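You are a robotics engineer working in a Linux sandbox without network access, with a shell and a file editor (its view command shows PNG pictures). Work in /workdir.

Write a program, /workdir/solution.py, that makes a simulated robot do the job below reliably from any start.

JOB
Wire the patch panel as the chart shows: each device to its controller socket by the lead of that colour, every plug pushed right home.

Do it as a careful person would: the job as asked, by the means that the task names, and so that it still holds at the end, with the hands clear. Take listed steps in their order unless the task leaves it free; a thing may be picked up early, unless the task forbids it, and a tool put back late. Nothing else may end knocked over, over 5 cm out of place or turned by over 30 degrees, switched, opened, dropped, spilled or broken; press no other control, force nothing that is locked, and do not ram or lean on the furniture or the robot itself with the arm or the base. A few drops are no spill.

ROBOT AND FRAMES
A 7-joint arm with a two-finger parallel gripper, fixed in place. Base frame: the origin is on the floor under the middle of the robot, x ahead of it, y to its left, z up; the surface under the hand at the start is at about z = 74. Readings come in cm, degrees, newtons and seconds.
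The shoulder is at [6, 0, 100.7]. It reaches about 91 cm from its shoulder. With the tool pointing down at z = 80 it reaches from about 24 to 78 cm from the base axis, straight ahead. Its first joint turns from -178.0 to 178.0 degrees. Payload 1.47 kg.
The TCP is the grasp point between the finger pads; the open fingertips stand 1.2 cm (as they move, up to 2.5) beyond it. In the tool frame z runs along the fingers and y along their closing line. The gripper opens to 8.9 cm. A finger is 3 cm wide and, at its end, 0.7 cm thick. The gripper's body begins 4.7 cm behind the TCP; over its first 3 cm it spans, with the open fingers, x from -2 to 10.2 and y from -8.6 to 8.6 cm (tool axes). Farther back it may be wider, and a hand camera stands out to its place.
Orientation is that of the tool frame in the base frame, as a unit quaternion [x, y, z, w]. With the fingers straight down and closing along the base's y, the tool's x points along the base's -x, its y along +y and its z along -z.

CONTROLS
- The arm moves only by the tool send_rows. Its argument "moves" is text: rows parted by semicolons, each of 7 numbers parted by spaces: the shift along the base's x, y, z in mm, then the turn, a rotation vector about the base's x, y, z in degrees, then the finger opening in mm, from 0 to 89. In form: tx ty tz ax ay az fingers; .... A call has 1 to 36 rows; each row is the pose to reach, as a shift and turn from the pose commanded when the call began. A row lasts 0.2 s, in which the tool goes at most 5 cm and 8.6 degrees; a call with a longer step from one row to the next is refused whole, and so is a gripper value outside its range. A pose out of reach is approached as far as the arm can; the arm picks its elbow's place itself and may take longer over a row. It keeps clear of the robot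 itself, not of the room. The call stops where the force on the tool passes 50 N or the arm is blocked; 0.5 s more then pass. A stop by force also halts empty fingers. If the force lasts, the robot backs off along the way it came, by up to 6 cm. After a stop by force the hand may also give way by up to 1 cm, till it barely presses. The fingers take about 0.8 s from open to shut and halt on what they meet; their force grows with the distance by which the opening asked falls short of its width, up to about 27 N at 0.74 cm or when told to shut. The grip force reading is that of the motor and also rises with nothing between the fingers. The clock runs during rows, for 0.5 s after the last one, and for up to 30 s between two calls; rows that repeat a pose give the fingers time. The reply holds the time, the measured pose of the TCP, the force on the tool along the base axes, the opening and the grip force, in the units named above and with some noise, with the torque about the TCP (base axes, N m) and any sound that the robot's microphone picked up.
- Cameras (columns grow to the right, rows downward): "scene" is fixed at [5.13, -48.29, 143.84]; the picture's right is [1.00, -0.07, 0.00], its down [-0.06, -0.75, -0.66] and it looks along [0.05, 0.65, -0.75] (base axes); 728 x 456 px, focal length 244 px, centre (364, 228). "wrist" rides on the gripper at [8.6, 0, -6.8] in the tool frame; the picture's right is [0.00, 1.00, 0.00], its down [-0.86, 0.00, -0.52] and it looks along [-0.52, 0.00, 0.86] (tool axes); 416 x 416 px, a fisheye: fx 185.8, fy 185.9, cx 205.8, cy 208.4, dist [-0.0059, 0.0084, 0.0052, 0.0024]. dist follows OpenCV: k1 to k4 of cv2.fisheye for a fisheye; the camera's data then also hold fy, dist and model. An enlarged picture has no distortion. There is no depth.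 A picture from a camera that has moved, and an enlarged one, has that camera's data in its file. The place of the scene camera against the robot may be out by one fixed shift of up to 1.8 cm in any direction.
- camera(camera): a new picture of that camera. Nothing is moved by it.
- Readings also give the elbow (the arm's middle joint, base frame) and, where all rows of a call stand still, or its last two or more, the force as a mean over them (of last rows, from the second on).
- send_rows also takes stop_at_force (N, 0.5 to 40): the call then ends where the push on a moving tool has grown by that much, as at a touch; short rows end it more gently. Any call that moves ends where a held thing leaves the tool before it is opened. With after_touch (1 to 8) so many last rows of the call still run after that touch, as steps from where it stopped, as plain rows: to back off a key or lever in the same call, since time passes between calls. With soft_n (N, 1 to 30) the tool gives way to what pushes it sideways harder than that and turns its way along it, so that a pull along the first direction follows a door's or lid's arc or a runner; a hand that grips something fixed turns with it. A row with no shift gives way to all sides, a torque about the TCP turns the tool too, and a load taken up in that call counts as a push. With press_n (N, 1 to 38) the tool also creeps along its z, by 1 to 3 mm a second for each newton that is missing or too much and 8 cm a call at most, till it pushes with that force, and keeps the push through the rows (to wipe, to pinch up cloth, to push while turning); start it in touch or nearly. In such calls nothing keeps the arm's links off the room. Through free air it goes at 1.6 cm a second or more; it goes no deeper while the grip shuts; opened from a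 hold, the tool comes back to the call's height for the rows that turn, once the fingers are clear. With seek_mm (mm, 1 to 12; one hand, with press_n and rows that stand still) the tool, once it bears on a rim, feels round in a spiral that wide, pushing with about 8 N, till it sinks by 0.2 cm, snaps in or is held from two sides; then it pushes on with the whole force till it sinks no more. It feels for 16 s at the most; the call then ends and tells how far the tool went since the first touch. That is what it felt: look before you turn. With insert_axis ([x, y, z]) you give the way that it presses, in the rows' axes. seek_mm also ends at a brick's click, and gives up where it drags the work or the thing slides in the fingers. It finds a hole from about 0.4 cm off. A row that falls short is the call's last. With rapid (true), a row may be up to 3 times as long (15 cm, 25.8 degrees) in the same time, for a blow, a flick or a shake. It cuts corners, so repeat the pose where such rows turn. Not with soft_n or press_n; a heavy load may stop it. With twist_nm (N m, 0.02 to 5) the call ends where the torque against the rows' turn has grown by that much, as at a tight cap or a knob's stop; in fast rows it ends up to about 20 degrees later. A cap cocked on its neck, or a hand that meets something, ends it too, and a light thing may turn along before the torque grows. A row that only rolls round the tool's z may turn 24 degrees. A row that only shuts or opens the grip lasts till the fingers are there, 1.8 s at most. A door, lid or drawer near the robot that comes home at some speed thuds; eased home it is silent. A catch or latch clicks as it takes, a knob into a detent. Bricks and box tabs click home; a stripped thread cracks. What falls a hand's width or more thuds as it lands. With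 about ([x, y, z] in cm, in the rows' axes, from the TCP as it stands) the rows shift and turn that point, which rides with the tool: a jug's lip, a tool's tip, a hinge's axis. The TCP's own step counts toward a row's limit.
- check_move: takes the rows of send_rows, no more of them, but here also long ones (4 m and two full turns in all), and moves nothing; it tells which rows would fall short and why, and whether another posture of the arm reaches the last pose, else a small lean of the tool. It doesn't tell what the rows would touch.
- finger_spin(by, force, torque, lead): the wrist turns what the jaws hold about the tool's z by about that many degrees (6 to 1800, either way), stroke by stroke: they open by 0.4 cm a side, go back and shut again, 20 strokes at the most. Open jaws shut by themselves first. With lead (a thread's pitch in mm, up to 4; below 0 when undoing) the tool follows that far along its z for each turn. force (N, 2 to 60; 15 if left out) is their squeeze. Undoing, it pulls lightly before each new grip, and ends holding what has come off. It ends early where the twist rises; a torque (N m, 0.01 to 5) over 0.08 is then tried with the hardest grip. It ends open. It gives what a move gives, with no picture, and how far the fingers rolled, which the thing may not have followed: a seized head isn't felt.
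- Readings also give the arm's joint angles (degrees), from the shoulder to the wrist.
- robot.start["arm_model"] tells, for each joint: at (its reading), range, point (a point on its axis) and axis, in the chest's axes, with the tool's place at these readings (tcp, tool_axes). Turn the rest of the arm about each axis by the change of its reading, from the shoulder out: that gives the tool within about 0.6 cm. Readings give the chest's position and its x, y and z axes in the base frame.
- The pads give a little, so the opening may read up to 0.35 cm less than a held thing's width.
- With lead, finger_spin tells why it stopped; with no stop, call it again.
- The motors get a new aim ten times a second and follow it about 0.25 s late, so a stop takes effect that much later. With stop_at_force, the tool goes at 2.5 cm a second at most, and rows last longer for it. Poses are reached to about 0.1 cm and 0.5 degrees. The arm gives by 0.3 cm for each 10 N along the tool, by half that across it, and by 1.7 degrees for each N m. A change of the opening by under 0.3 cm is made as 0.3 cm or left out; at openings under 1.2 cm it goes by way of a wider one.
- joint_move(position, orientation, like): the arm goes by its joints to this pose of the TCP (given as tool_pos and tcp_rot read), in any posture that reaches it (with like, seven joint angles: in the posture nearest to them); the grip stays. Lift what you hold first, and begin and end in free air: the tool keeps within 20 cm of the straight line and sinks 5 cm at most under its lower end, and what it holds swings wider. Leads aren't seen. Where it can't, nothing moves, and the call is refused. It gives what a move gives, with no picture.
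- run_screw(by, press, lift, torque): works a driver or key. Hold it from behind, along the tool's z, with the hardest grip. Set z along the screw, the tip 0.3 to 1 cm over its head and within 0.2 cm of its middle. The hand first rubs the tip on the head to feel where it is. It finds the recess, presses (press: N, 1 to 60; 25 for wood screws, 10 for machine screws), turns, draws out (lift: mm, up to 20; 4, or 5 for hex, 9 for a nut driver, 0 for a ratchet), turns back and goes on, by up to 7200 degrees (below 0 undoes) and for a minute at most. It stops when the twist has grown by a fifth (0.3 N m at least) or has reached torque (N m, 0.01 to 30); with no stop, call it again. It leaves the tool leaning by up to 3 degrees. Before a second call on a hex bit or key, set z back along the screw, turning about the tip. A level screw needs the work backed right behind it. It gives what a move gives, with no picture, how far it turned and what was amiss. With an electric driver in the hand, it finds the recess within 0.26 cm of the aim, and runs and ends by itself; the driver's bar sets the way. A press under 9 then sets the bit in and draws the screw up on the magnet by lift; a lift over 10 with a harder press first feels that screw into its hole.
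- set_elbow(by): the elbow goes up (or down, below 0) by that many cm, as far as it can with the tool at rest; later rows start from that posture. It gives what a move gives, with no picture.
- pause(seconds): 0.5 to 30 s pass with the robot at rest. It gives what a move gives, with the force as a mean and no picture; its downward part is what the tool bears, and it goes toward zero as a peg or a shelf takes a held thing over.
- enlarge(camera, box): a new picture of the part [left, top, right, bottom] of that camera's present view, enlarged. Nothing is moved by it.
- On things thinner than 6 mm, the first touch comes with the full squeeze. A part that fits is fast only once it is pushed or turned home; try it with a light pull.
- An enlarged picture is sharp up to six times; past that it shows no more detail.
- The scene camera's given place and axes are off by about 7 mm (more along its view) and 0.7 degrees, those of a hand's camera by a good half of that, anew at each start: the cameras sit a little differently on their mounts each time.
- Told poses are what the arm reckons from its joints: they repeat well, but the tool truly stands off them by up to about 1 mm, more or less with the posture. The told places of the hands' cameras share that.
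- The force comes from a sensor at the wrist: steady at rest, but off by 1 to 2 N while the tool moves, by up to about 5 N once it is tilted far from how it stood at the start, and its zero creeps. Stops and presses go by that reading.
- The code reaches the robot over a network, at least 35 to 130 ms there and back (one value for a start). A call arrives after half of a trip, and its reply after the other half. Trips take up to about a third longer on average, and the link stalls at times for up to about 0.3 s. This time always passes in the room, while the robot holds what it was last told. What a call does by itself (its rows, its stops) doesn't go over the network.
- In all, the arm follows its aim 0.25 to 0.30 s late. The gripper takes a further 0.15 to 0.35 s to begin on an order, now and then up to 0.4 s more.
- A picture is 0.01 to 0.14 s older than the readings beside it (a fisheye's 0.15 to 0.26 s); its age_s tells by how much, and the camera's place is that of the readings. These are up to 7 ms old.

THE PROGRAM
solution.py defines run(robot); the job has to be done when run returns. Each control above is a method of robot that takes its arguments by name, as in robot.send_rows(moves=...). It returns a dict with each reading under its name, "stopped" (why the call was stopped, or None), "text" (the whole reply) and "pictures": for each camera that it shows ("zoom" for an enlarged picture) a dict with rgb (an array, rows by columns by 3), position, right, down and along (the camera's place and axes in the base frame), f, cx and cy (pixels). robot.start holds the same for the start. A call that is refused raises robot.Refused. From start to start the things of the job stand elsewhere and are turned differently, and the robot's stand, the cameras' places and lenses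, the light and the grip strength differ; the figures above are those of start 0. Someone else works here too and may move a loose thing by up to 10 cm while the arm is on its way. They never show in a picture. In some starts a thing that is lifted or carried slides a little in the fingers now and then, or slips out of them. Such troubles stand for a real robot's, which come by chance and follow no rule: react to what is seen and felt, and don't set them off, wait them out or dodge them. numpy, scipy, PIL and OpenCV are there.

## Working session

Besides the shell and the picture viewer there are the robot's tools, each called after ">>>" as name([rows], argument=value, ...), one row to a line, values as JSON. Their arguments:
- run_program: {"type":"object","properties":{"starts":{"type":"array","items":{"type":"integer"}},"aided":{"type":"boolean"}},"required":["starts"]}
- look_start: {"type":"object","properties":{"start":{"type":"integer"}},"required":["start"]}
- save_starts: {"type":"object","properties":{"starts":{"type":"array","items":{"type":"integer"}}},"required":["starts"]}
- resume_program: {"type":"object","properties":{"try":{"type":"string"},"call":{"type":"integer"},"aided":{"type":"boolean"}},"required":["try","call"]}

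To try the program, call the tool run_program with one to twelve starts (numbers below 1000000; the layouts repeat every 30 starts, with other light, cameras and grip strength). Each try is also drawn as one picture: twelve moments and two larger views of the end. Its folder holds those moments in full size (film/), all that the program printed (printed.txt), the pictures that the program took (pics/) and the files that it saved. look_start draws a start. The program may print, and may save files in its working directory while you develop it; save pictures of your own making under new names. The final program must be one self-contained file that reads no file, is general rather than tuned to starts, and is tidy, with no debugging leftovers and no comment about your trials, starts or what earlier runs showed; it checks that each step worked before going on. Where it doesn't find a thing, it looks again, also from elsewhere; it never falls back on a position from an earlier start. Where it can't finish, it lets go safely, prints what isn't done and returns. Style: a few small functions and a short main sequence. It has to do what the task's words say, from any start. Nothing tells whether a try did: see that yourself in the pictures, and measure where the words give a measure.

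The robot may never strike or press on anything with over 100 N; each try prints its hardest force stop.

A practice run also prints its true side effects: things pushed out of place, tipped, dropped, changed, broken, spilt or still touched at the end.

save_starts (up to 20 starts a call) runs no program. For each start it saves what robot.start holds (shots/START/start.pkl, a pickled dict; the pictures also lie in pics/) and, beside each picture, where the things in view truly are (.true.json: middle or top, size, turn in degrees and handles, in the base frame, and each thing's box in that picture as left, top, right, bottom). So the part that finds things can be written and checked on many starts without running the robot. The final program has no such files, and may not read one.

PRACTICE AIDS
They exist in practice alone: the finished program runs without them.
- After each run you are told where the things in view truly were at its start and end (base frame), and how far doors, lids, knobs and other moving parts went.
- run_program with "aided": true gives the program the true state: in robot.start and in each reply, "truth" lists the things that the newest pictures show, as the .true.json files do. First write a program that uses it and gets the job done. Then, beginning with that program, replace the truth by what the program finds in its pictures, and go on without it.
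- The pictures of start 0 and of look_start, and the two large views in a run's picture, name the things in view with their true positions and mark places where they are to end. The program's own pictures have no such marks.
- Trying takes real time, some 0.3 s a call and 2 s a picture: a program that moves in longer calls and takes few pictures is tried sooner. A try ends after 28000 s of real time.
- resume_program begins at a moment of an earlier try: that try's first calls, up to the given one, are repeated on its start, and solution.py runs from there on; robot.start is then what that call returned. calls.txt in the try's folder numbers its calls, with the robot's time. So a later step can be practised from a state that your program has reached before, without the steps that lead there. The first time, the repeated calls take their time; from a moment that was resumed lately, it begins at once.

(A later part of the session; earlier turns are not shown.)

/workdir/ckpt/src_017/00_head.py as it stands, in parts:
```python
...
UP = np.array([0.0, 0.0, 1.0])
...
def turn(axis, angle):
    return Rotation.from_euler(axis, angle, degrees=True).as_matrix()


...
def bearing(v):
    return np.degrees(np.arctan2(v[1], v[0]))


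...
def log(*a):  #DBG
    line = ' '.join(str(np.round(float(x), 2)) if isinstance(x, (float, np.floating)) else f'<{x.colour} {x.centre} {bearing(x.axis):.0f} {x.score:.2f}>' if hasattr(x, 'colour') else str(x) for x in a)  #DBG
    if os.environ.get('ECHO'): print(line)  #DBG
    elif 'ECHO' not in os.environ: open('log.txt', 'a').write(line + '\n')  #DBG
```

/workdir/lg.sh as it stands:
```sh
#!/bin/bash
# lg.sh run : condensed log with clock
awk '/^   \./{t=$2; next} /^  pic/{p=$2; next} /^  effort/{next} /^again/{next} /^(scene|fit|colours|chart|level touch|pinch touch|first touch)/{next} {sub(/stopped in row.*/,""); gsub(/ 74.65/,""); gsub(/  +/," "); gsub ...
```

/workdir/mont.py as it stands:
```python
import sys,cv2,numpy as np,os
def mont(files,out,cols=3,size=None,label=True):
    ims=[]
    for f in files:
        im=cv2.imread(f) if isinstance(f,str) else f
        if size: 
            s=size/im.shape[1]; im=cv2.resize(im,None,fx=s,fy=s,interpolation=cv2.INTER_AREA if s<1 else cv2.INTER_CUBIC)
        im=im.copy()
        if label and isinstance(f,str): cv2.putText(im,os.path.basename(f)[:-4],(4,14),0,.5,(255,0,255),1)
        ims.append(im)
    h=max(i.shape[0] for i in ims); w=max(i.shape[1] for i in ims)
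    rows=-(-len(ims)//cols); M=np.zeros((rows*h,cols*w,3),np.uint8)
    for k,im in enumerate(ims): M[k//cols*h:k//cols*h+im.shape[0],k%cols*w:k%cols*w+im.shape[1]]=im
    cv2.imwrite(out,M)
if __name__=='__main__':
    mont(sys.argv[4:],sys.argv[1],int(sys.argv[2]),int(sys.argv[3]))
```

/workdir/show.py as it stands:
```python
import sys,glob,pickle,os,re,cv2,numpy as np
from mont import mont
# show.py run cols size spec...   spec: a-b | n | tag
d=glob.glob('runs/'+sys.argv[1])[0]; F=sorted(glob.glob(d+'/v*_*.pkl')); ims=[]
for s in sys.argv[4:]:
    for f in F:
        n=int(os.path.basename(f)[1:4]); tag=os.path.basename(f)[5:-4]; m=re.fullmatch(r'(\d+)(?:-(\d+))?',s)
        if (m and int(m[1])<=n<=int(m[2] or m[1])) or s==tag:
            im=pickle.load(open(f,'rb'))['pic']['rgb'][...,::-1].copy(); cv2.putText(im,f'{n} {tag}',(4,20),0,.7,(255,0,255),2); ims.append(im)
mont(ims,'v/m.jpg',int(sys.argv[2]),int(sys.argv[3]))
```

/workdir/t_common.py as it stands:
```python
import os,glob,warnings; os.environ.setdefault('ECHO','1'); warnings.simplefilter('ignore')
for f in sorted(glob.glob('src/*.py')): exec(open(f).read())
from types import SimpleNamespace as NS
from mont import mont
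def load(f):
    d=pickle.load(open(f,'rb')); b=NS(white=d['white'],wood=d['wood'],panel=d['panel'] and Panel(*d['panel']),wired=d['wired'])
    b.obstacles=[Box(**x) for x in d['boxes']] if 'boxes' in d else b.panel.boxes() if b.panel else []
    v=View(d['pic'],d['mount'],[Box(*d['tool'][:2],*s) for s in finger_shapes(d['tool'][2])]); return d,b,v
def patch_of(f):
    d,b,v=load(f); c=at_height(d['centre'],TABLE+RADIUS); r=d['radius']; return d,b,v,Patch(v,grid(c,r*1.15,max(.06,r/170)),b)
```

View /workdir/v/m2.jpg

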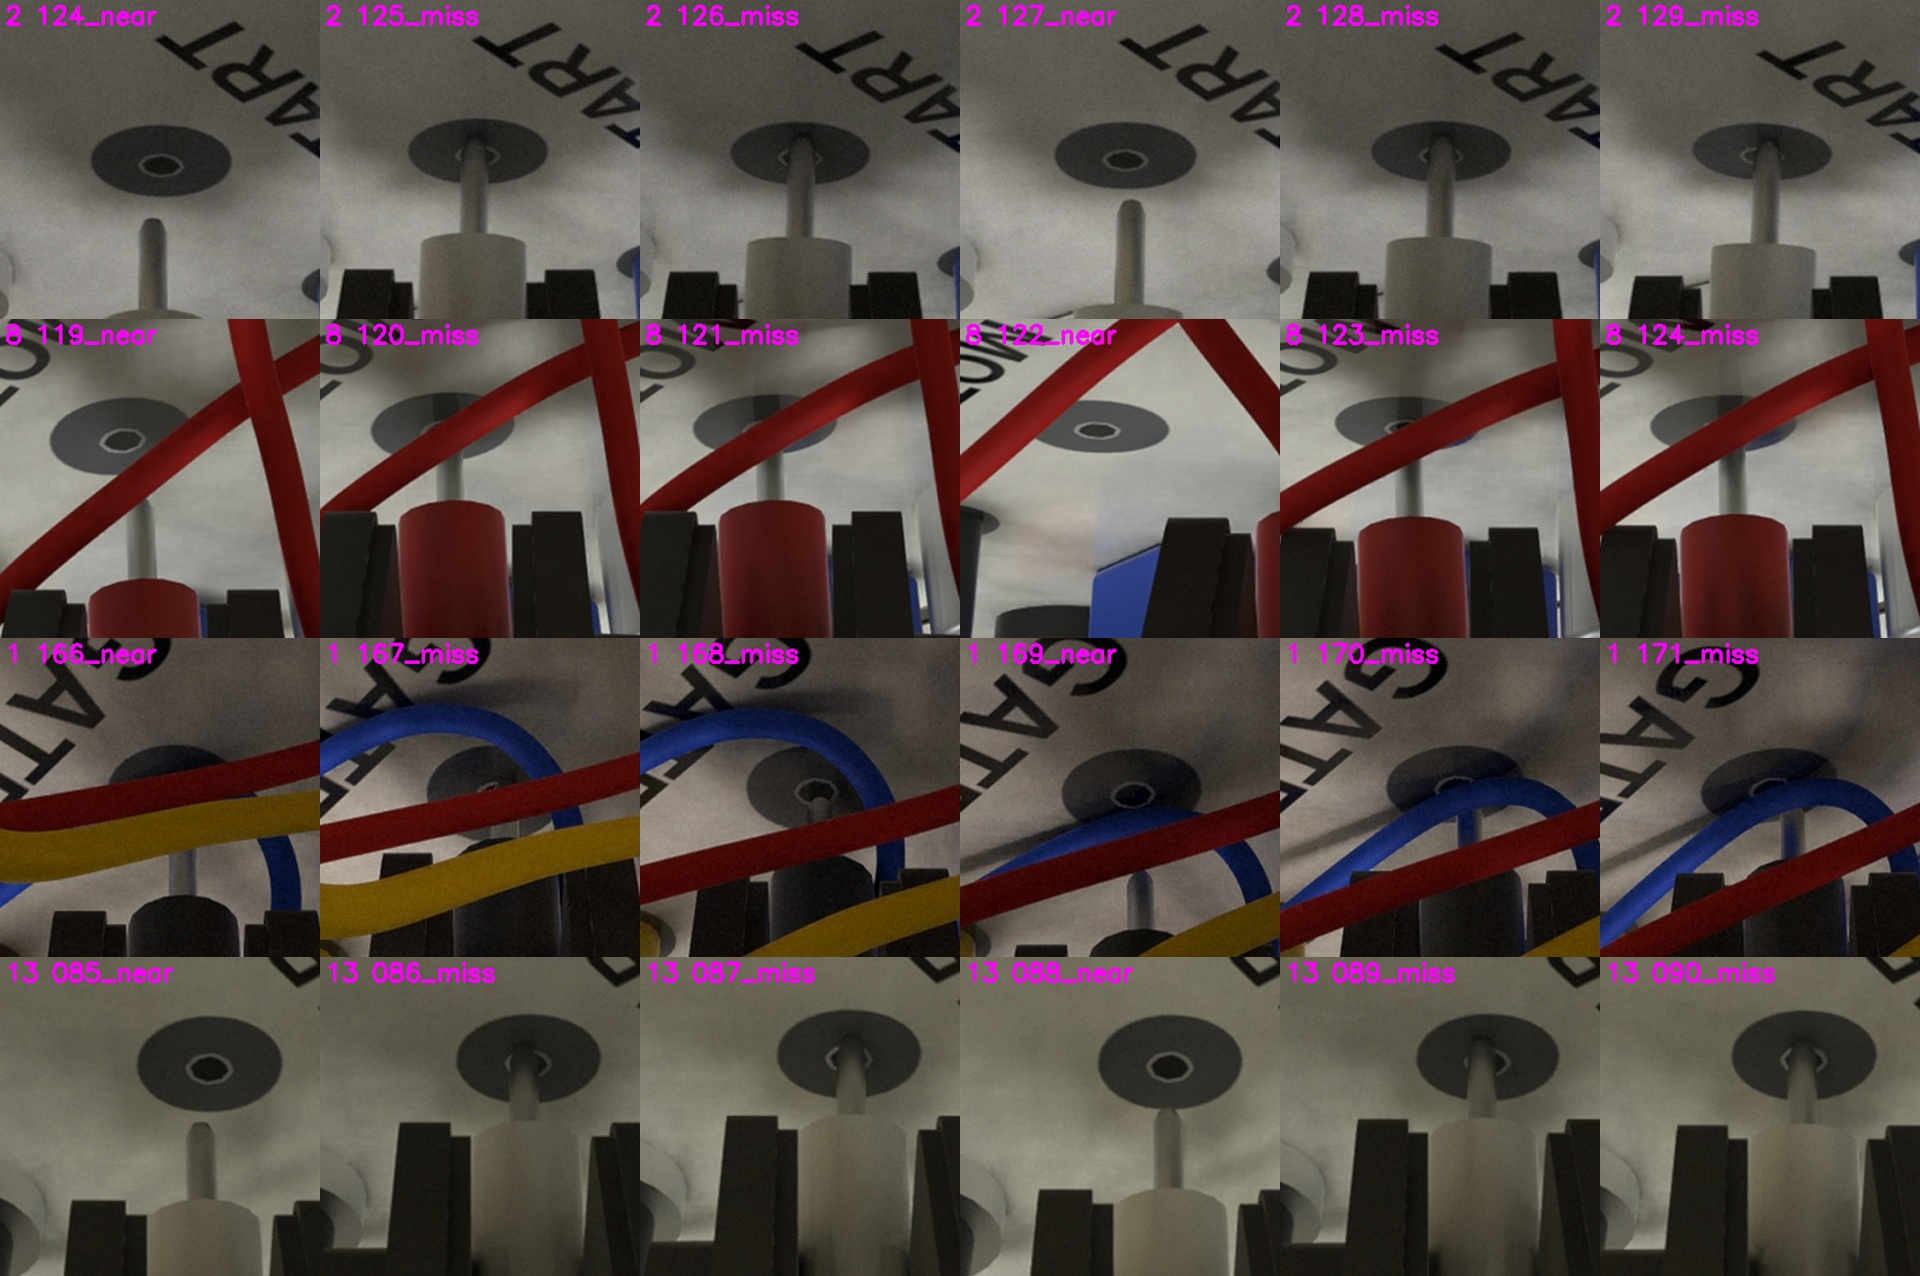

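```bash
cd /workdir && cat > t_side.py <<'E'
import sys,glob,re,pickle,numpy as np
exec(open('t_common.py').read())
for spec in sys.argv[1:]:
    run,n=spec.split(':'); n=int(n)
    L=open(f'runs/017_start{run}/log.txt').read().split('\n')
    i=next(k for k,l in enumerate(L) if l.startswith(f'  pic {n} '))
    d=pickle.load(open(glob.glob(f'runs/017_start{run}/v{n:03d}_*')[0],'rb')); h=bearing(np.cross(UP,d['tool'][1][:,1])); R=turn('z',h)
    rows=[]
    for l in L[i:]:
        if l.startswith('SEAT'): break
        m=re.match(r'   \. \S+ \[(.*?)\] \[(.*?)\]',l)
        if m: rows.append((np.array(m[1].split(),float),np.array(m[2].split(','),float),'row' in l))
    k=max(j for j,r in enumerate(rows) if r[2]); p0=rows[k-1][0]; f0=rows[k-1][1]
    print(spec,'h',round(h),l[:16]); 
    print('  along ',' '.join(f'{((p-p0)@R)[0]:5.2f}/{((f-f0)@R)[0]:4.1f}' for p,f,_ in rows[k:]))
    print('  side  ',' '.join(f'{((p-p0)@R)[1]:5.2f}/{((f-f0)@R)[1]:4.1f}' for p,f,_ in rows[k:]))
    print('  down  ',' '.join(f'{((p-p0)@R)[2]:5.2f}/{((f-f0)@R)[2]:4.0f}' for p,f,_ in rows[k:]))
E
python t_side.py 18:18 18:20 18:74 18:86 18:93 8:48 8:50 3:33 6:86 0:18 0:23 3:18
```

```text
18:18 h 118 SEAT False False
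  along  -0.20/ 0.1 -0.05/ 0.6 -0.02/ 1.6 -0.02/ 0.8 -0.04/-0.3 -0.05/ 0.8 -0.05/ 2.0 -0.04/ 1.0 -0.01/ 0.6 -0.00/ 1.8  0.03/-2.0
  side    0.05/ 0.0  0.05/-0.3  0.03/ 0.7  0.01/ 0.9  0.02/ 0.5  0.01/-0.1 -0.01/ 2.5 -0.03/ 2.2 -0.03/ 1.5 -0.04/ 3.0 -0.03/-0.6
  down   -0.97/   0 -1.07/   3 -1.30/   3 -1.36/   4 -1.62/   3 -1.69/   6 -1.70/  12 -1.72/  13 -1.76/  16 -1.80/  20 -1.76/   1
18:20 h 118 SEAT True True 0
  along   0.10/-0.3  0.14/ 1.1  0.14/ 1.1  0.15/-0.0  0.15/-0.3  0.14/ 0.3  0.18/ 1.2  0.18/ 1.6  0.18/ 1.1  0.19/-1.4  0.19/ 0.7  0.18/-0.2
  side    0.06/-0.1  0.03/ 0.9  0.05/-0.0  0.05/ 0.6  0.05/-1.1  0.04/ 1.0  0.04/ 0.7  0.03/ 1.8  0.03/ 2.1  0.07/-1.8  0.04/ 1.5  0.04/-0.4
  down   -1.15/   0 -1.32/   2 -1.36/   3 -1.45/   5 -1.77/   4 -1.81/   6 -1.87/   9 -1.92/  12 -2.04/  15 -2.42/   8 -2.43/  13 -2.41/   1
18:74 h 130 SEAT False False
  along  -0.12/-0.1 -0.06/ 0.5 -0.02/ 0.4 -0.03/ 0.8 -0.04/ 0.8 -0.02/-0.7 -0.01/ 1.8 -0.00/ 1.5 -0.00/ 2.0  0.02/ 1.5  0.04/ 0.1  0.02/ 2.5  0.04/-0.7
  side    0.04/-0.3  0.01/ 1.1  0.01/ 0.7 -0.02/ 1.1  0.02/ 0.9  0.04/-0.6  0.03/ 1.9  0.04/ 2.0  0.04/ 1.5  0.05/ 1.8  0.07/ 1.0  0.07/ 2.6  0.05/-0.2
  down   -1.01/   0 -1.20/   2 -1.30/   3 -1.39/   5 -1.46/   7 -1.71/   4 -1.71/  10 -1.76/  12 -1.82/  13 -1.86/  15 -1.90/  16 -1.94/  20 -1.89/   1
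18:86 h 118 SEAT False False
  along  -0.04/ 0.5 -0.03/ 0.3 -0.05/ 0.6 -0.04/ 1.0 -0.03/ 1.0 -0.02/ 2.4 -0.00/ 1.3  0.00/ 1.5  0.03/ 1.0  0.04/ 1.6  0.05/ 2.4  0.06/ 0.2
  side    0.02/-0.3 -0.02/-0.4  0.01/ 0.5  0.01/ 1.2  0.01/-0.7  0.01/ 1.1  0.01/ 1.4  0.01/ 2.4  0.01/ 1.2 -0.00/ 2.0 -0.01/ 1.2 -0.01/-0.8
  down   -1.13/   0 -1.26/   2 -1.34/   3 -1.44/   5 -1.70/   4 -1.71/   9 -1.75/  11 -1.80/  14 -1.90/  16 -1.98/  18 -2.03/  20 -1.99/   0
18:93 h 130 SEAT False False
  along  -0.06/-1.0 -0.04/-0.6 -0.04/ 0.4 -0.03/ 0.2 -0.01/-0.3 -0.03/-0.4 -0.01/ 0.1  0.01/ 0.5  0.04/ 0.0  0.04/-0.5
  side   -0.05/-0.4 -0.02/-1.7 -0.03/ 0.0 -0.05/-0.3 -0.06/ 0.4 -0.02/-0.2 -0.03/ 0.6 -0.08/ 1.5 -0.12/ 0.6 -0.10/-3.0
  down   -1.14/   1 -1.25/   3 -1.33/   6 -1.59/   4 -1.60/   7 -1.67/  10 -1.72/  12 -1.78/  16 -1.82/  18 -1.79/   3
8:48 h 118 SEAT False False
  along  -0.14/-0.5 -0.13/ 0.1 -0.16/ 0.6 -0.13/-0.3 -0.08/ 0.3 -0.09/ 2.0 -0.07/ 1.1 -0.05/ 2.2 -0.03/ 0.6 -0.02/ 1.4  0.01/-0.2
  side   -0.01/ 0.1 -0.02/ 0.6 -0.03/ 1.3 -0.03/ 0.4 -0.02/ 0.6 -0.03/ 1.9 -0.04/ 1.4 -0.03/ 2.6 -0.02/ 1.5 -0.02/ 2.2 -0.02/-0.4
  down   -1.32/   2 -1.39/   3 -1.48/   6 -1.54/   7 -1.77/   8 -1.78/  11 -1.81/  14 -1.89/  17 -1.97/  18 -2.02/  21 -1.98/   2
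8:50 h 118 SEAT True True 0
  along   0.05/-0.4  0.06/ 0.4  0.05/ 1.0  0.06/-1.0  0.10/-0.3  0.10/ 1.7  0.10/ 0.8  0.11/ 1.8  0.10/ 0.7  0.19/-0.0  0.21/ 0.5  0.19/-2.4
  side    0.04/ 0.3  0.03/ 0.7  0.02/ 1.5  0.01/ 0.3  0.04/ 1.1  0.04/ 1.1  0.00/ 1.6 -0.01/ 3.2 -0.01/ 2.3  0.06/-0.7  0.05/ 1.7  0.04/-1.0
  down   -1.15/   1 -1.25/   3 -1.36/   5 -1.63/   3 -1.69/   5 -1.74/   8 -1.79/  11 -1.84/  15 -1.91/  16 -2.35/  10 -2.36/  15 -2.33/  -0
3:33 h -118 SEAT False False
  along   0.09/ 0.4  0.07/-0.1  0.06/ 1.1  0.05/-0.3  0.05/ 0.4  0.02/ 0.9  0.02/ 0.6  0.03/ 2.5  0.06/ 1.4  0.06/ 1.1  0.06/ 2.0  0.04/-1.1
  side    0.04/-0.3  0.05/-0.7  0.02/-0.5  0.05/-0.1  0.04/ 1.2  0.11/-0.6  0.13/-0.7  0.15/-1.4  0.17/-1.9  0.14/-1.0  0.17/-2.6  0.14/ 1.7
  down   -1.16/   0 -1.28/   1 -1.40/   4 -1.50/   4 -1.76/   3 -1.87/   7 -1.90/   8 -1.93/  12 -1.98/  16 -2.02/  17 -2.07/  21 -2.03/   1
6:86 h -118 SEAT False False
  along  -0.07/-0.3 -0.06/-1.2 -0.08/-0.0 -0.08/ 0.3 -0.09/-0.6 -0.07/-0.6 -0.07/ 0.5 -0.07/ 1.2 -0.05/ 0.8 -0.07/ 0.3 -0.05/ 0.4 -0.01/-2.0
  side    0.10/-0.1  0.08/ 1.8  0.11/-0.1  0.11/-0.6  0.11/ 0.0  0.12/-1.8  0.12/-1.2  0.15/-2.7  0.14/-2.3  0.09/-1.6  0.07/-1.7  0.04/ 2.1
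  down   -1.22/   0 -1.34/   1 -1.50/   4 -1.57/   6 -1.84/   4 -1.85/   8 -1.90/  11 -1.95/  15 -1.99/  17 -2.09/  18 -2.25/  19 -2.22/   1
0:18 h -118 SEAT True True 0
  along  -0.03/-0.1  0.01/-2.1  0.03/-1.7  0.04/-0.3  0.01/-0.6  0.02/-0.4  0.03/-0.5  0.06/-0.3  0.06/-0.1  0.01/-0.3  0.01/-0.7  0.00/-2.9
  side    0.03/ 0.0  0.05/-1.2  0.01/-0.1  0.03/-1.8  0.00/-0.1  0.01/-0.7  0.01/-1.5  0.01/-3.2 -0.01/-2.1 -0.02/-0.4 -0.03/-0.6  0.00/ 1.4
  down   -1.40/   0 -1.44/   2 -1.56/   3 -1.68/   6 -1.97/   4 -2.02/   6 -2.07/   8 -2.14/  11 -2.18/  13 -2.59/   9 -2.60/  13 -2.59/  -1
0:23 h 130 SEAT True True 0
  along  -0.08/-0.0 -0.08/-0.4 -0.09/ 0.4 -0.07/-0.6 -0.05/ 1.2 -0.03/ 0.1 -0.05/ 1.2 -0.05/ 1.5 -0.04/ 1.9 -0.06/-1.2 -0.05/ 0.6 -0.07/-2.2
  side    0.06/ 0.1  0.08/ 0.3  0.06/ 1.1  0.09/ 0.4  0.06/ 0.5  0.06/ 0.9  0.06/ 0.8  0.07/ 2.4  0.09/ 1.4  0.08/-1.1  0.06/ 1.7  0.06/-1.1
  down   -1.23/   0 -1.33/   2 -1.43/   4 -1.47/   5 -1.80/   4 -1.85/   6 -1.89/   8 -1.99/  12 -2.03/  13 -2.46/   9 -2.46/  12 -2.44/   1
3:18 h 118 SEAT True True 0
  along  -0.02/-0.0  0.00/ 0.0 -0.02/-0.0  0.02/-0.5  0.01/-0.6  0.02/-0.2  0.00/-0.2  0.03/ 0.9  0.04/ 0.3  0.02/-0.9  0.02/ 0.0 -0.01/-0.9
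  side   -0.06/-0.2 -0.08/ 0.4 -0.06/ 0.8 -0.03/ 0.4 -0.04/-0.0 -0.05/ 0.8 -0.06/ 1.5 -0.05/ 3.0 -0.03/ 2.5 -0.01/-2.0 -0.05/ 1.6 -0.05/-2.0
  down   -1.42/   1 -1.51/   2 -1.61/   4 -1.68/   5 -1.99/   5 -2.04/   7 -2.12/  10 -2.19/  13 -2.23/  14 -2.61/   9 -2.63/  15 -2.62/   0
```

```bash
cd /workdir && ./lg.sh 017_start13 | awk '$1>1290 && $1<1600' | cut -c1-120; python show.py 017_start13 6 320 138-161
```

```text
1301 p137 SEAT True True 0.32:2 0.47:6 0.71:3 0.80:7 0.88:10 0.93:12 1.31:8* 1.40:9 1.40:16
1314 p139 PLUG <black [34.14 27.62] 160 0.94> (1, 1)
1314 p139 ready <black [34.14 27.62] 160 0.94> 0.0 None
1314 p139 place [33.72 31.97] 116.15 0.71 20
1320 p141 pinch [-23. 0. 0.] [0. 0. 0. 0. 0. 0. 0. 0.]
1339 p142 laid 42.03 3.09
1339 p142 ready <black [35.88 29.76] 158 0.96> 0.0 None
1339 p142 place [33.72 31.97] 116.15 0.76 20
1346 p144 pinch [-21. 0. 0.] [0. 0. 0. 0. 0. 0. 0. 0.]
1365 p145 laid 41.9 3.02
1365 p145 ready <black [35.82 29.8 ] 158 0.96> 0.0 None
1365 p145 STUCK the black plug would not lie well
1371 p147 PLUG <black [35.95 29.67] 160 0.88> (1, 1)
1371 p147 ready <black [35.95 29.67] 160 0.88> 0.0 None
1371 p147 place [33.72 31.97] 116.15 0.99 20
1378 p149 pinch [-21. 0. 0.] [0. 0. 0. 0. 0. 0. 0. 0.]
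1396 p150 laid 42.02 3.03
1396 p150 ready <black [35.78 29.75] 158 0.96> 0.0 None
1396 p150 place [30.73 25.97] 125.0 1.34 20
1404 p152 pinch [-20. 0. 0.] [0. 0. 0. 0. 0. 0. 0. 0.]
1422 p153 laid 46.28 0.71
1422 p153 ready <black [31.38 25.68] 171 0.96> 0.0 None
1422 p153 STUCK the black plug would not lie well
1428 p155 PLUG <black [31.31 25.64] 170 0.87> (1, 1)
1428 p155 ready <black [31.31 25.64] 170 0.87> 0.0 None
1428 p155 place [33.72 31.97] 116.15 1.31 20
1435 p157 pinch [-8. 0. 0.] [0. 0. 0. 0. 0. 0. 0. 0.]
1454 p158 laid 55.23 4.89
1454 p158 ready <black [36.64 28.05] 171 0.96> 0.0 None
1454 p158 place [30.73 28.97] 124.16 2.04 20
1462 p160 pinch [-8. 0. 0.] [0. 0. 0. 0. 0. 0. 0. 0.]
1481 p161 laid 42.9 2.69
1481 p161 ready <black [32.85 27.31] 167 0.96> 0.0 None
1481 p161 STUCK the black plug would not lie well
1487 p163 PLUG <black [32.72 27.33] 170 0.86> (1, 1)
1487 p163 ready <black [32.72 27.33] 170 0.86> 0.0 None
1487 p163 place [30.74 22.97] 125.0 1.75 20
1493 p165 pinch [-12. 0. 0.] [0. 0. 0. 0. 0. 0. 0. 0.]
1512 p166 laid 50.54 0.61
1512 p166 ready <black [31.34 23.05] 176 0.96> 0.0 None
1512 p166 place [ 30.8 -10.03 ] -125.0 2.51 20
1519 p168 pinch [-3. 0. 0.] [0. 0. 0. 0. 0. 0. 0. 0.]
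1540 p169 laid 16.35 1.22
1540 p169 ready <black [31.46 -9. ] -109 0.97> 0.0 -108.65
1548 p170 ready <black [31.47 -9.01] -109 0.97> 0.0 -108.64
1554 p171 held 1.29 <off0.65 y0.02 p1 w0 sc0.76>
1572 p172 pin (1, 1) <off0.63 y0.11 p1 w-1 sc0.92> ring [-0.03 -0.03] 1.0
1589 p172 SEAT True True 0.34:2 0.45:4 0.50:6 0.81:5 0.86:7 0.91:9 0.94:11 1.01:14 1.04:15 1.48:10* 1.49:15
```

View /workdir/v/m.jpg

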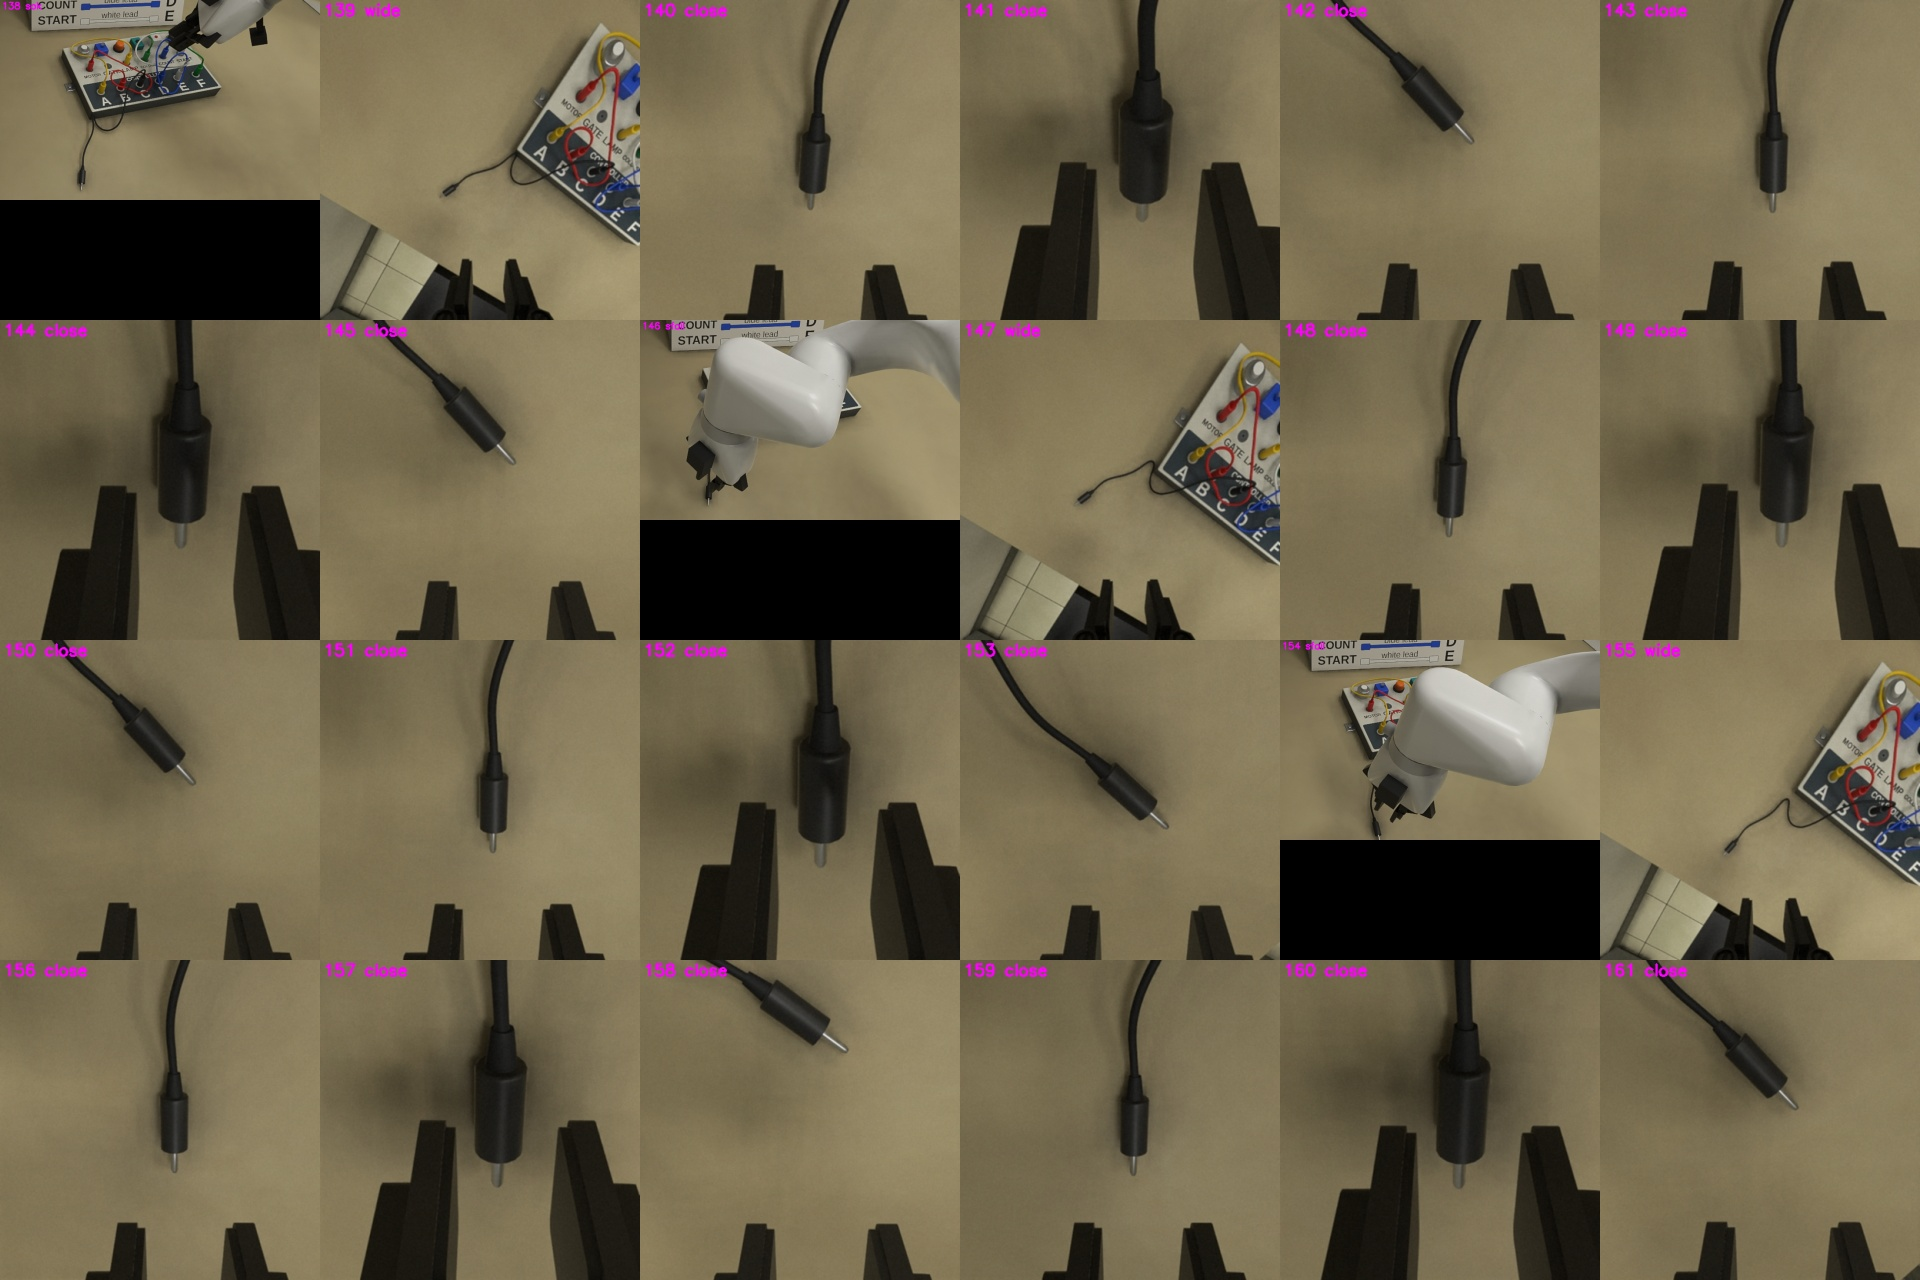

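```bash
cd /workdir && ./lg.sh 017_start2 | awk '$1>1920' | grep -v pinch | cut -c1-100; ./lg.sh 017_start2 | awk '($1>500 && $1<600) || ($1>800 && $1<870)' | cut -c1-100;  ./lg.sh 017_start1 | awk '($1>305 && $1<430)' | cut -c1-100
```

```text
1924 p193 SEAT True True 0.34:3 0.43:4 0.70:3 0.81:7 0.87:10 0.94:12 1.02:15 1.41:9* 1.42:15
1937 p195 PLUG <black [35.32 29.38] 180 0.96> (1, 1)
1937 p195 ready <black [35.32 29.38] 180 0.96> 0.0 None
1937 p195 place [33.52 36.86] 116.54 0.7 20
1963 p198 laid 58.61 4.81
1963 p198 ready <black [36.77 33.3 ] 175 0.97> 0.0 None
1963 p198 place [33.52 36.86] 116.54 0.52 20
1990 p201 laid 51.61 2.65
1990 p201 ready <black [35.23 34.83] 168 0.96> 0.0 None
1990 p201 STUCK the black plug would not lie well
1997 p203 PLUG <black [35.09 34.74] 170 0.85> (1, 1)
1997 p203 ready <black [35.09 34.74] 170 0.85> 0.0 None
1997 p203 place [30.55 33.83] 124.55 0.69 20
2023 p206 laid 48.91 2.21
2023 p206 ready <black [32.06 32.23] 173 0.96> 0.0 None
2023 p206 place [30.58 30.83] 125.0 0.78 20
2050 p209 laid 43.55 0.76
2050 p209 ready <black [31.14 30.33] 169 0.95> 0.0 None
2050 p209 STUCK the black plug would not lie well
2056 p211 PLUG <black [30.88 30.29] 160 0.83> (1, 1)
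2056 p211 ready <black [30.88 30.29] 160 0.83> 0.0 148.0
2062 p212 ready <black [31.21 30.25] 163 0.97> 0.0 None
2062 p212 STUCK the black plug could not be taken straight
2074 p214 PLUG <black [30.8 30.34] 170 0.96> (1, 1)
2074 p214 ready <black [30.8 30.34] 170 0.96> 0.0 None
2074 p214 place [30.58 30.83] 125.0 1.27 20
2100 p217 laid 43.12 0.76
2100 p217 ready <black [31.14 30.32] 168 0.94> 0.0 None
2100 p217 place [33.52 36.86] 116.54 0.59 20
2126 p220 laid 48.16 2.47
2126 p220 ready <black [34.98 34.86] 165 0.95> 0.0 None
2126 p220 STUCK the black plug would not lie well
2144 p222 UNPLUG (0, 2) [-0.01 0.05 0.08] 1.28
2154 p222 place [33.86 -2.14] -112.0 1.13 20
2173 p222 STUCK the black lead has to be begun again
2189 p226 PLUG <black [33.14 -4.08] -120 0.87> (0, 2)
2189 p226 ready <black [33.14 -4.08] -120 0.87> 0.0 -120.0
2195 p227 ready <black [33.15 -3.94] -117 0.97> 0.0 -117.28
2201 p228 held 1.28 <off0.79 y0.04 p1 w-0 sc0.84>
2207 p229 pin (0, 2) <off0.64 y0.01 p1 w1 sc0.79> ring [ 0.08 -0.01] 0.83
2222 p229 SEAT True True 0.29:2 0.34:4 0.61:2 0.69:5 0.73:8 0.84:10 0.86:13 0.92:15 1.33:11*
2234 p231 PLUG <black [32.55 25.85] 160 0.86> (1, 1)
2234 p231 ready <black [32.55 25.85] 160 0.86> 0.0 None
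2234 p231 place [33.52 36.86] 116.54 0.73 20
2261 p234 laid 33.17 2.39
2261 p234 ready <black [34.97 34.96] 150 0.88> 0.04 None
2261 p234 place [33.52 36.86] 116.54 0.22 20
2288 p237 laid 32.75 2.27
2288 p237 ready <black [34.89 35.04] 149 0.89> 0.04 None
2288 p237 STUCK the black plug would not lie well
2304 p242 PLUG <black [34.21 35.65] 170 0.91> (1, 1)
2304 p242 ready <black [34.21 35.65] 170 0.91> 0.02 None
2304 p242 place [33.52 36.86] 116.54 0.35 20
2332 p245 laid 46.54 1.86
2332 p245 ready <black [34.63 35.36] 163 0.95> 0.0 None
2332 p245 place [33.52 36.86] 116.54 0.33 20
2362 p248 laid 32.26 2.29
2362 p248 ready <black [34.91 35.04] 149 0.89> 0.04 None
2362 p248 STUCK the black plug would not lie well
2390 p253 UNPLUG (0, 2) [0.03 0.06 0.04] 1.28
2402 p253 place [33.86 -2.14] -112.0 1.16 20
2422 p253 STUCK the black lead has to be begun again
516 p56 SEAT True True 0.29:2 0.43:5 0.64:2 0.73:5 0.86:8 0.91:10 0.98:13 1.01:16 1.41:11* 1.41:17
529 p58 PLUG <red [43.81 35.93] 80 0.99> (1, 0)
529 p58 ready <red [43.81 35.93] 80 0.99> 0.0 86.0
535 p59 ready <red [43.8 35.54] 78 0.97> 0.0 None
535 p59 STUCK the red plug could not be taken straight
550 p62 PLUG <red [43.59 35.93] 80 1.00> (1, 0)
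550 p62 ready <red [43.59 35.93] 80 1.00> 0.0 86.0
556 p63 ready <red [43.83 35.53] 78 0.97> 0.0 None
556 p63 STUCK the red plug could not be taken straight
572 p66 PLUG <red [43.59 35.99] 80 1.00> (1, 0)
572 p66 ready <red [43.59 35.99] 80 1.00> 0.0 86.0
577 p67 ready <red [43.83 35.55] 78 0.97> 0.0 89.68
583 p68 held 1.32 <off0.75 y0.24 p1 w-1 sc0.75>
831 p88 UNPLUG (0, 5) [-0.03 -0.09 0.04] 1.28
841 p88 place [ 33.99 -17.14 ] -112.0 1.37 20
861 p88 STUCK the green lead has to be begun again
311 p36 SEAT True True 0.32:2 0.37:4 0.69:2 0.70:5 0.73:8 0.78:9 0.85:12 0.89:14 0.98:16 1.39:12*
325 p39 PLUG <white [44.7 -8.67] -100 0.59> (1, 5)
325 p39 ready <white [44.7 -8.67] -100 0.59> 0.0 -94.0
331 p40 STUCK the white lead is not where it was
356 p45 PLUG <white [44.7 -9.21] -90 0.59> (1, 5)
356 p45 ready <white [44.7 -9.21] -90 0.59> 0.0 -90.0
362 p46 STUCK the white lead is not where it was
397 p51 UNPLUG (0, 4) [-0.02 0.01 -0.05] 1.29
408 p51 place [ 38.86 -28.8 ] -112.0 1.51 20
428 p51 STUCK the white lead has to be begun again
```

```bash
cd /workdir && python - <<'E'
import glob,pickle,os,re,cv2
from mont import mont
ims=[]
for r,ns in (('017_start2',[195,198,201,210,211,212,  57,58,59,85,86,87]),('017_start1',[38,39,40,42,45,46, 48,49,50,119,120,121]),('017_start0',[115,116,117,118,120,121])):
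    for n in ns:
        f=glob.glob(f'runs/{r}/v{n:03d}_*')[0]
        im=pickle.load(open(f,'rb'))['pic']['rgb'][...,::-1].copy(); cv2.putText(im,r[9:]+' '+os.path.basename(f)[1:-4],(4,30),0,1.,(255,0,255),2); ims.append(im)
mont(ims,'v/m2.jpg',6,320)
E
```

```text
(no output)
```

View /workdir/v/m2.jpg

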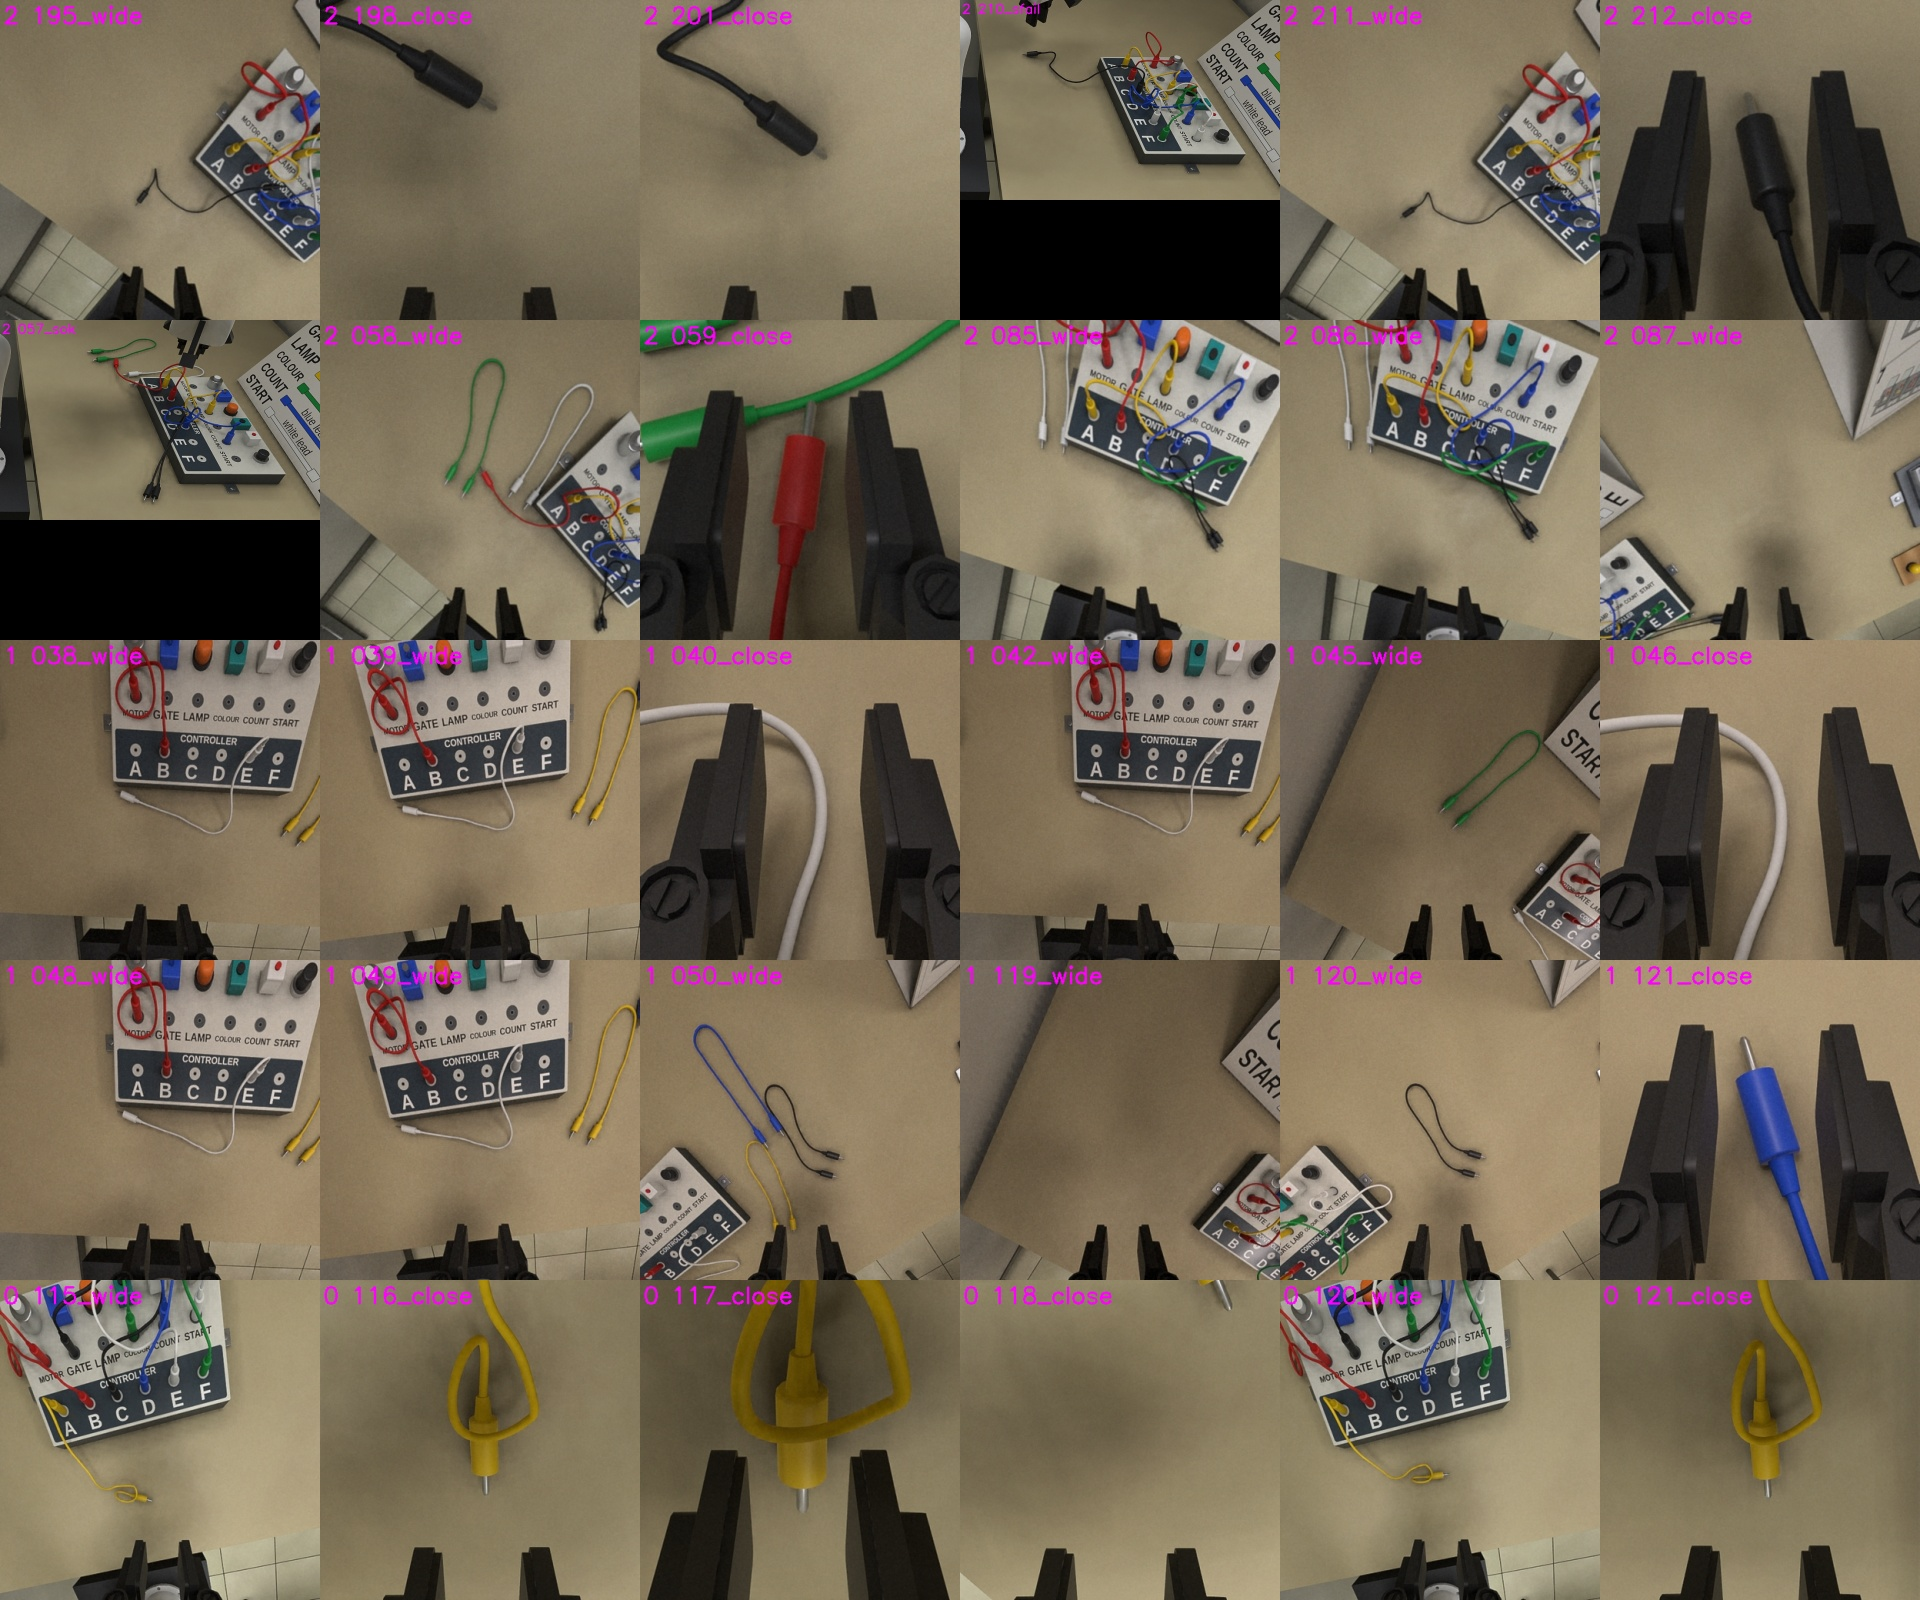

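```bash
cd /workdir && cat t_common.py; cat mkexp.py mkexp.sh; grep -n -A6 -E 'pic (38|39|42) ' runs/017_start1/log.txt | grep -v '^[0-9]*-   \.' | cut -c1-120
```

```text
import os,glob,warnings; os.environ.setdefault('ECHO','1'); warnings.simplefilter('ignore')
for f in sorted(glob.glob('src/*.py')): exec(open(f).read())
from types import SimpleNamespace as NS
from mont import mont
def load(f):
    d=pickle.load(open(f,'rb')); b=NS(white=d['white'],wood=d['wood'],panel=d['panel'] and Panel(*d['panel']),wired=d['wired'])
    b.obstacles=[Box(**x) for x in d['boxes']] if 'boxes' in d else b.panel.boxes() if b.panel else []
    v=View(d['pic'],d['mount'],[Box(*d['tool'][:2],*s) for s in finger_shapes(d['tool'][2])]); return d,b,v
def patch_of(f):
    d,b,v=load(f); c=at_height(d['centre'],TABLE+RADIUS); r=d['radius']; return d,b,v,Patch(v,grid(c,r*1.15,max(.06,r/170)),b)
# mkexp.py RUN PIC exp.py : solution.py = src + restore() from that picture's state + experiment
import sys,glob,pickle,base64,re,zlib,numpy as np
run,n,exp=sys.argv[1:4]
f=glob.glob(f'runs/{run}/v{int(n):03d}_*.pkl')[0]; d=pickle.load(open(f,'rb')); d.pop('truth',None)
lay=int(run.split('start')[1])%30; st=pickle.load(open(f'shots/{lay}/start.pkl','rb'))
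if int(run.split('start')[1])>=30: st=pickle.load(open(f'runs/{run}/start.pkl','rb'))
st={k:v for k,v in st.items() if k not in('truth',)}
for p in st['pictures'].values(): p['rgb']=np.zeros_like(p['rgb'])
d['pic']=None
blob=base64.b64encode(zlib.compress(pickle.dumps((st,d)))).decode()
src=''.join(open(f).read() for f in sorted(glob.glob('src/*.py')))
src+=f'''
def restore(robot):
    import base64,zlib
    st,d=pickle.loads(zlib.decompress(base64.b64decode("{blob}")))
    class R:
        start=st
        def __getattr__(s,k): return getattr(robot,k)
    b=Bench(R()); b.mount=d['mount']; b.panel=Panel(*d['panel']); b.white=d['white']; b.wood=d['wood']; b.wired=set(d['wired'])
    b.chart={{'red':((0,1),(1,0)),'black':((0,2),(1,1)),'yellow':((0,0),(1,2)),'green':((0,5),(1,3)),'blue':((0,3),(1,4)),'white':((0,4),(1,5))}}
    b.update(*[Box(**x) for x in d['boxes'][:4]])
    b.arm.note(robot.send_rows(moves='0 0 0 0 0 0 %.1f'%(0 if robot.start['gripper_force']>15 else 10*robot.start['gripper_width'])) if 'tool_pos' not in robot.start else robot.start)
    b.arm.opening=0 if b.arm.reply['gripper_force']>15 else OPEN
    b.held=d['centre']; return b
'''
open('solution.py','w').write(src+open(exp).read()); compile(open('solution.py').read(),'s','exec')
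print('clock',d['clock']); print([l for l in open(f'runs/{run}/calls.txt') if abs(float(l.split()[1])-d['clock'])<0.3])
#!/bin/bash
cd /workdir; cat src/*.py $1 > solution.py; python -m py_compile solution.py
296:  pic 38 wide [92, 45, 319, 272]
297-  effort <white [50.32  8.84 74.65] 70 0.93> 0.0 0.0 False 16.6 0
300:  pic 39 wide [90, 45, 317, 272]
301-  effort <white [50.32  8.84 74.65] 70 0.93> 0.0 0.0 False 16.6 0
302-  effort <white [50.35  8.94 74.65] 70 0.93> 0.0 0.0 False 16.7 0
303-  effort <white [44.7  -8.67 74.65] -100 0.59> 0.0 0.0 False 5.45 0
304-PLUG <white [44.7  -8.67 74.65] -100 0.59> (1, 5)
305-ready <white [44.7  -8.67 74.65] -100 0.59> 0.0 -94.0
--
316:  pic 42 wide [91, 45, 319, 272]
317-  effort <white [50.37  8.96 74.65] 70 0.93> 0.0 0.0 False 16.73 0
320-  pic 43 wide [91, 45, 318, 272]
321-  effort <white [50.37  8.96 74.65] 70 0.93> 0.0 0.0 False 16.73 0
322-  effort <white [50.35  8.94 74.65] 70 0.93> 0.0 0.0 False 16.7 0
```

```bash
cd /workdir && python - <<'E'
import glob,re,numpy as np
for r in sorted(glob.glob('runs/01[67]*')):
    pic=0;last='';out=[]
    for l in open(r+'/log.txt'):
        if l.startswith('  pic'): pic=l.split()[1:3]
        m=re.match(r'   \. (\S+) \[(.*?)\] \[(.*?)\] (\S+) \S+ \[.*?\](.*)',l)
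        if m:
            p=np.array(m[2].split(),float); f=np.array(m[3].split(','),float)
            if (p[2]>85.5 and np.linalg.norm(f)>4.5) or (p[2]>85.5 and 'row' in m[5]): out.append(f'{m[1]} {pic} z{p[2]:.0f} {f} w{m[4]} {m[5][:25]}')
    print(r,len(out)); print('\n'.join('   '+o for o in out[:8]))
E
grep -h 'thud\|click\|crack' runs/017*/log.txt | cut -c1-140 | head
```

```text
runs/016_start0 0

runs/016_start1 1
   640.9 ['72', 'close'] z110 [-0.1 -0.2  0.1] w0.0  row 18: the held thing l
runs/016_start13 0

runs/016_start3 0

runs/016_start6 0

runs/016_start8 0

runs/017_start0 0

runs/017_start1 0

runs/017_start13 0

runs/017_start18 0

runs/017_start2 0

runs/017_start3 0

runs/017_start6 0

runs/017_start8 0
```

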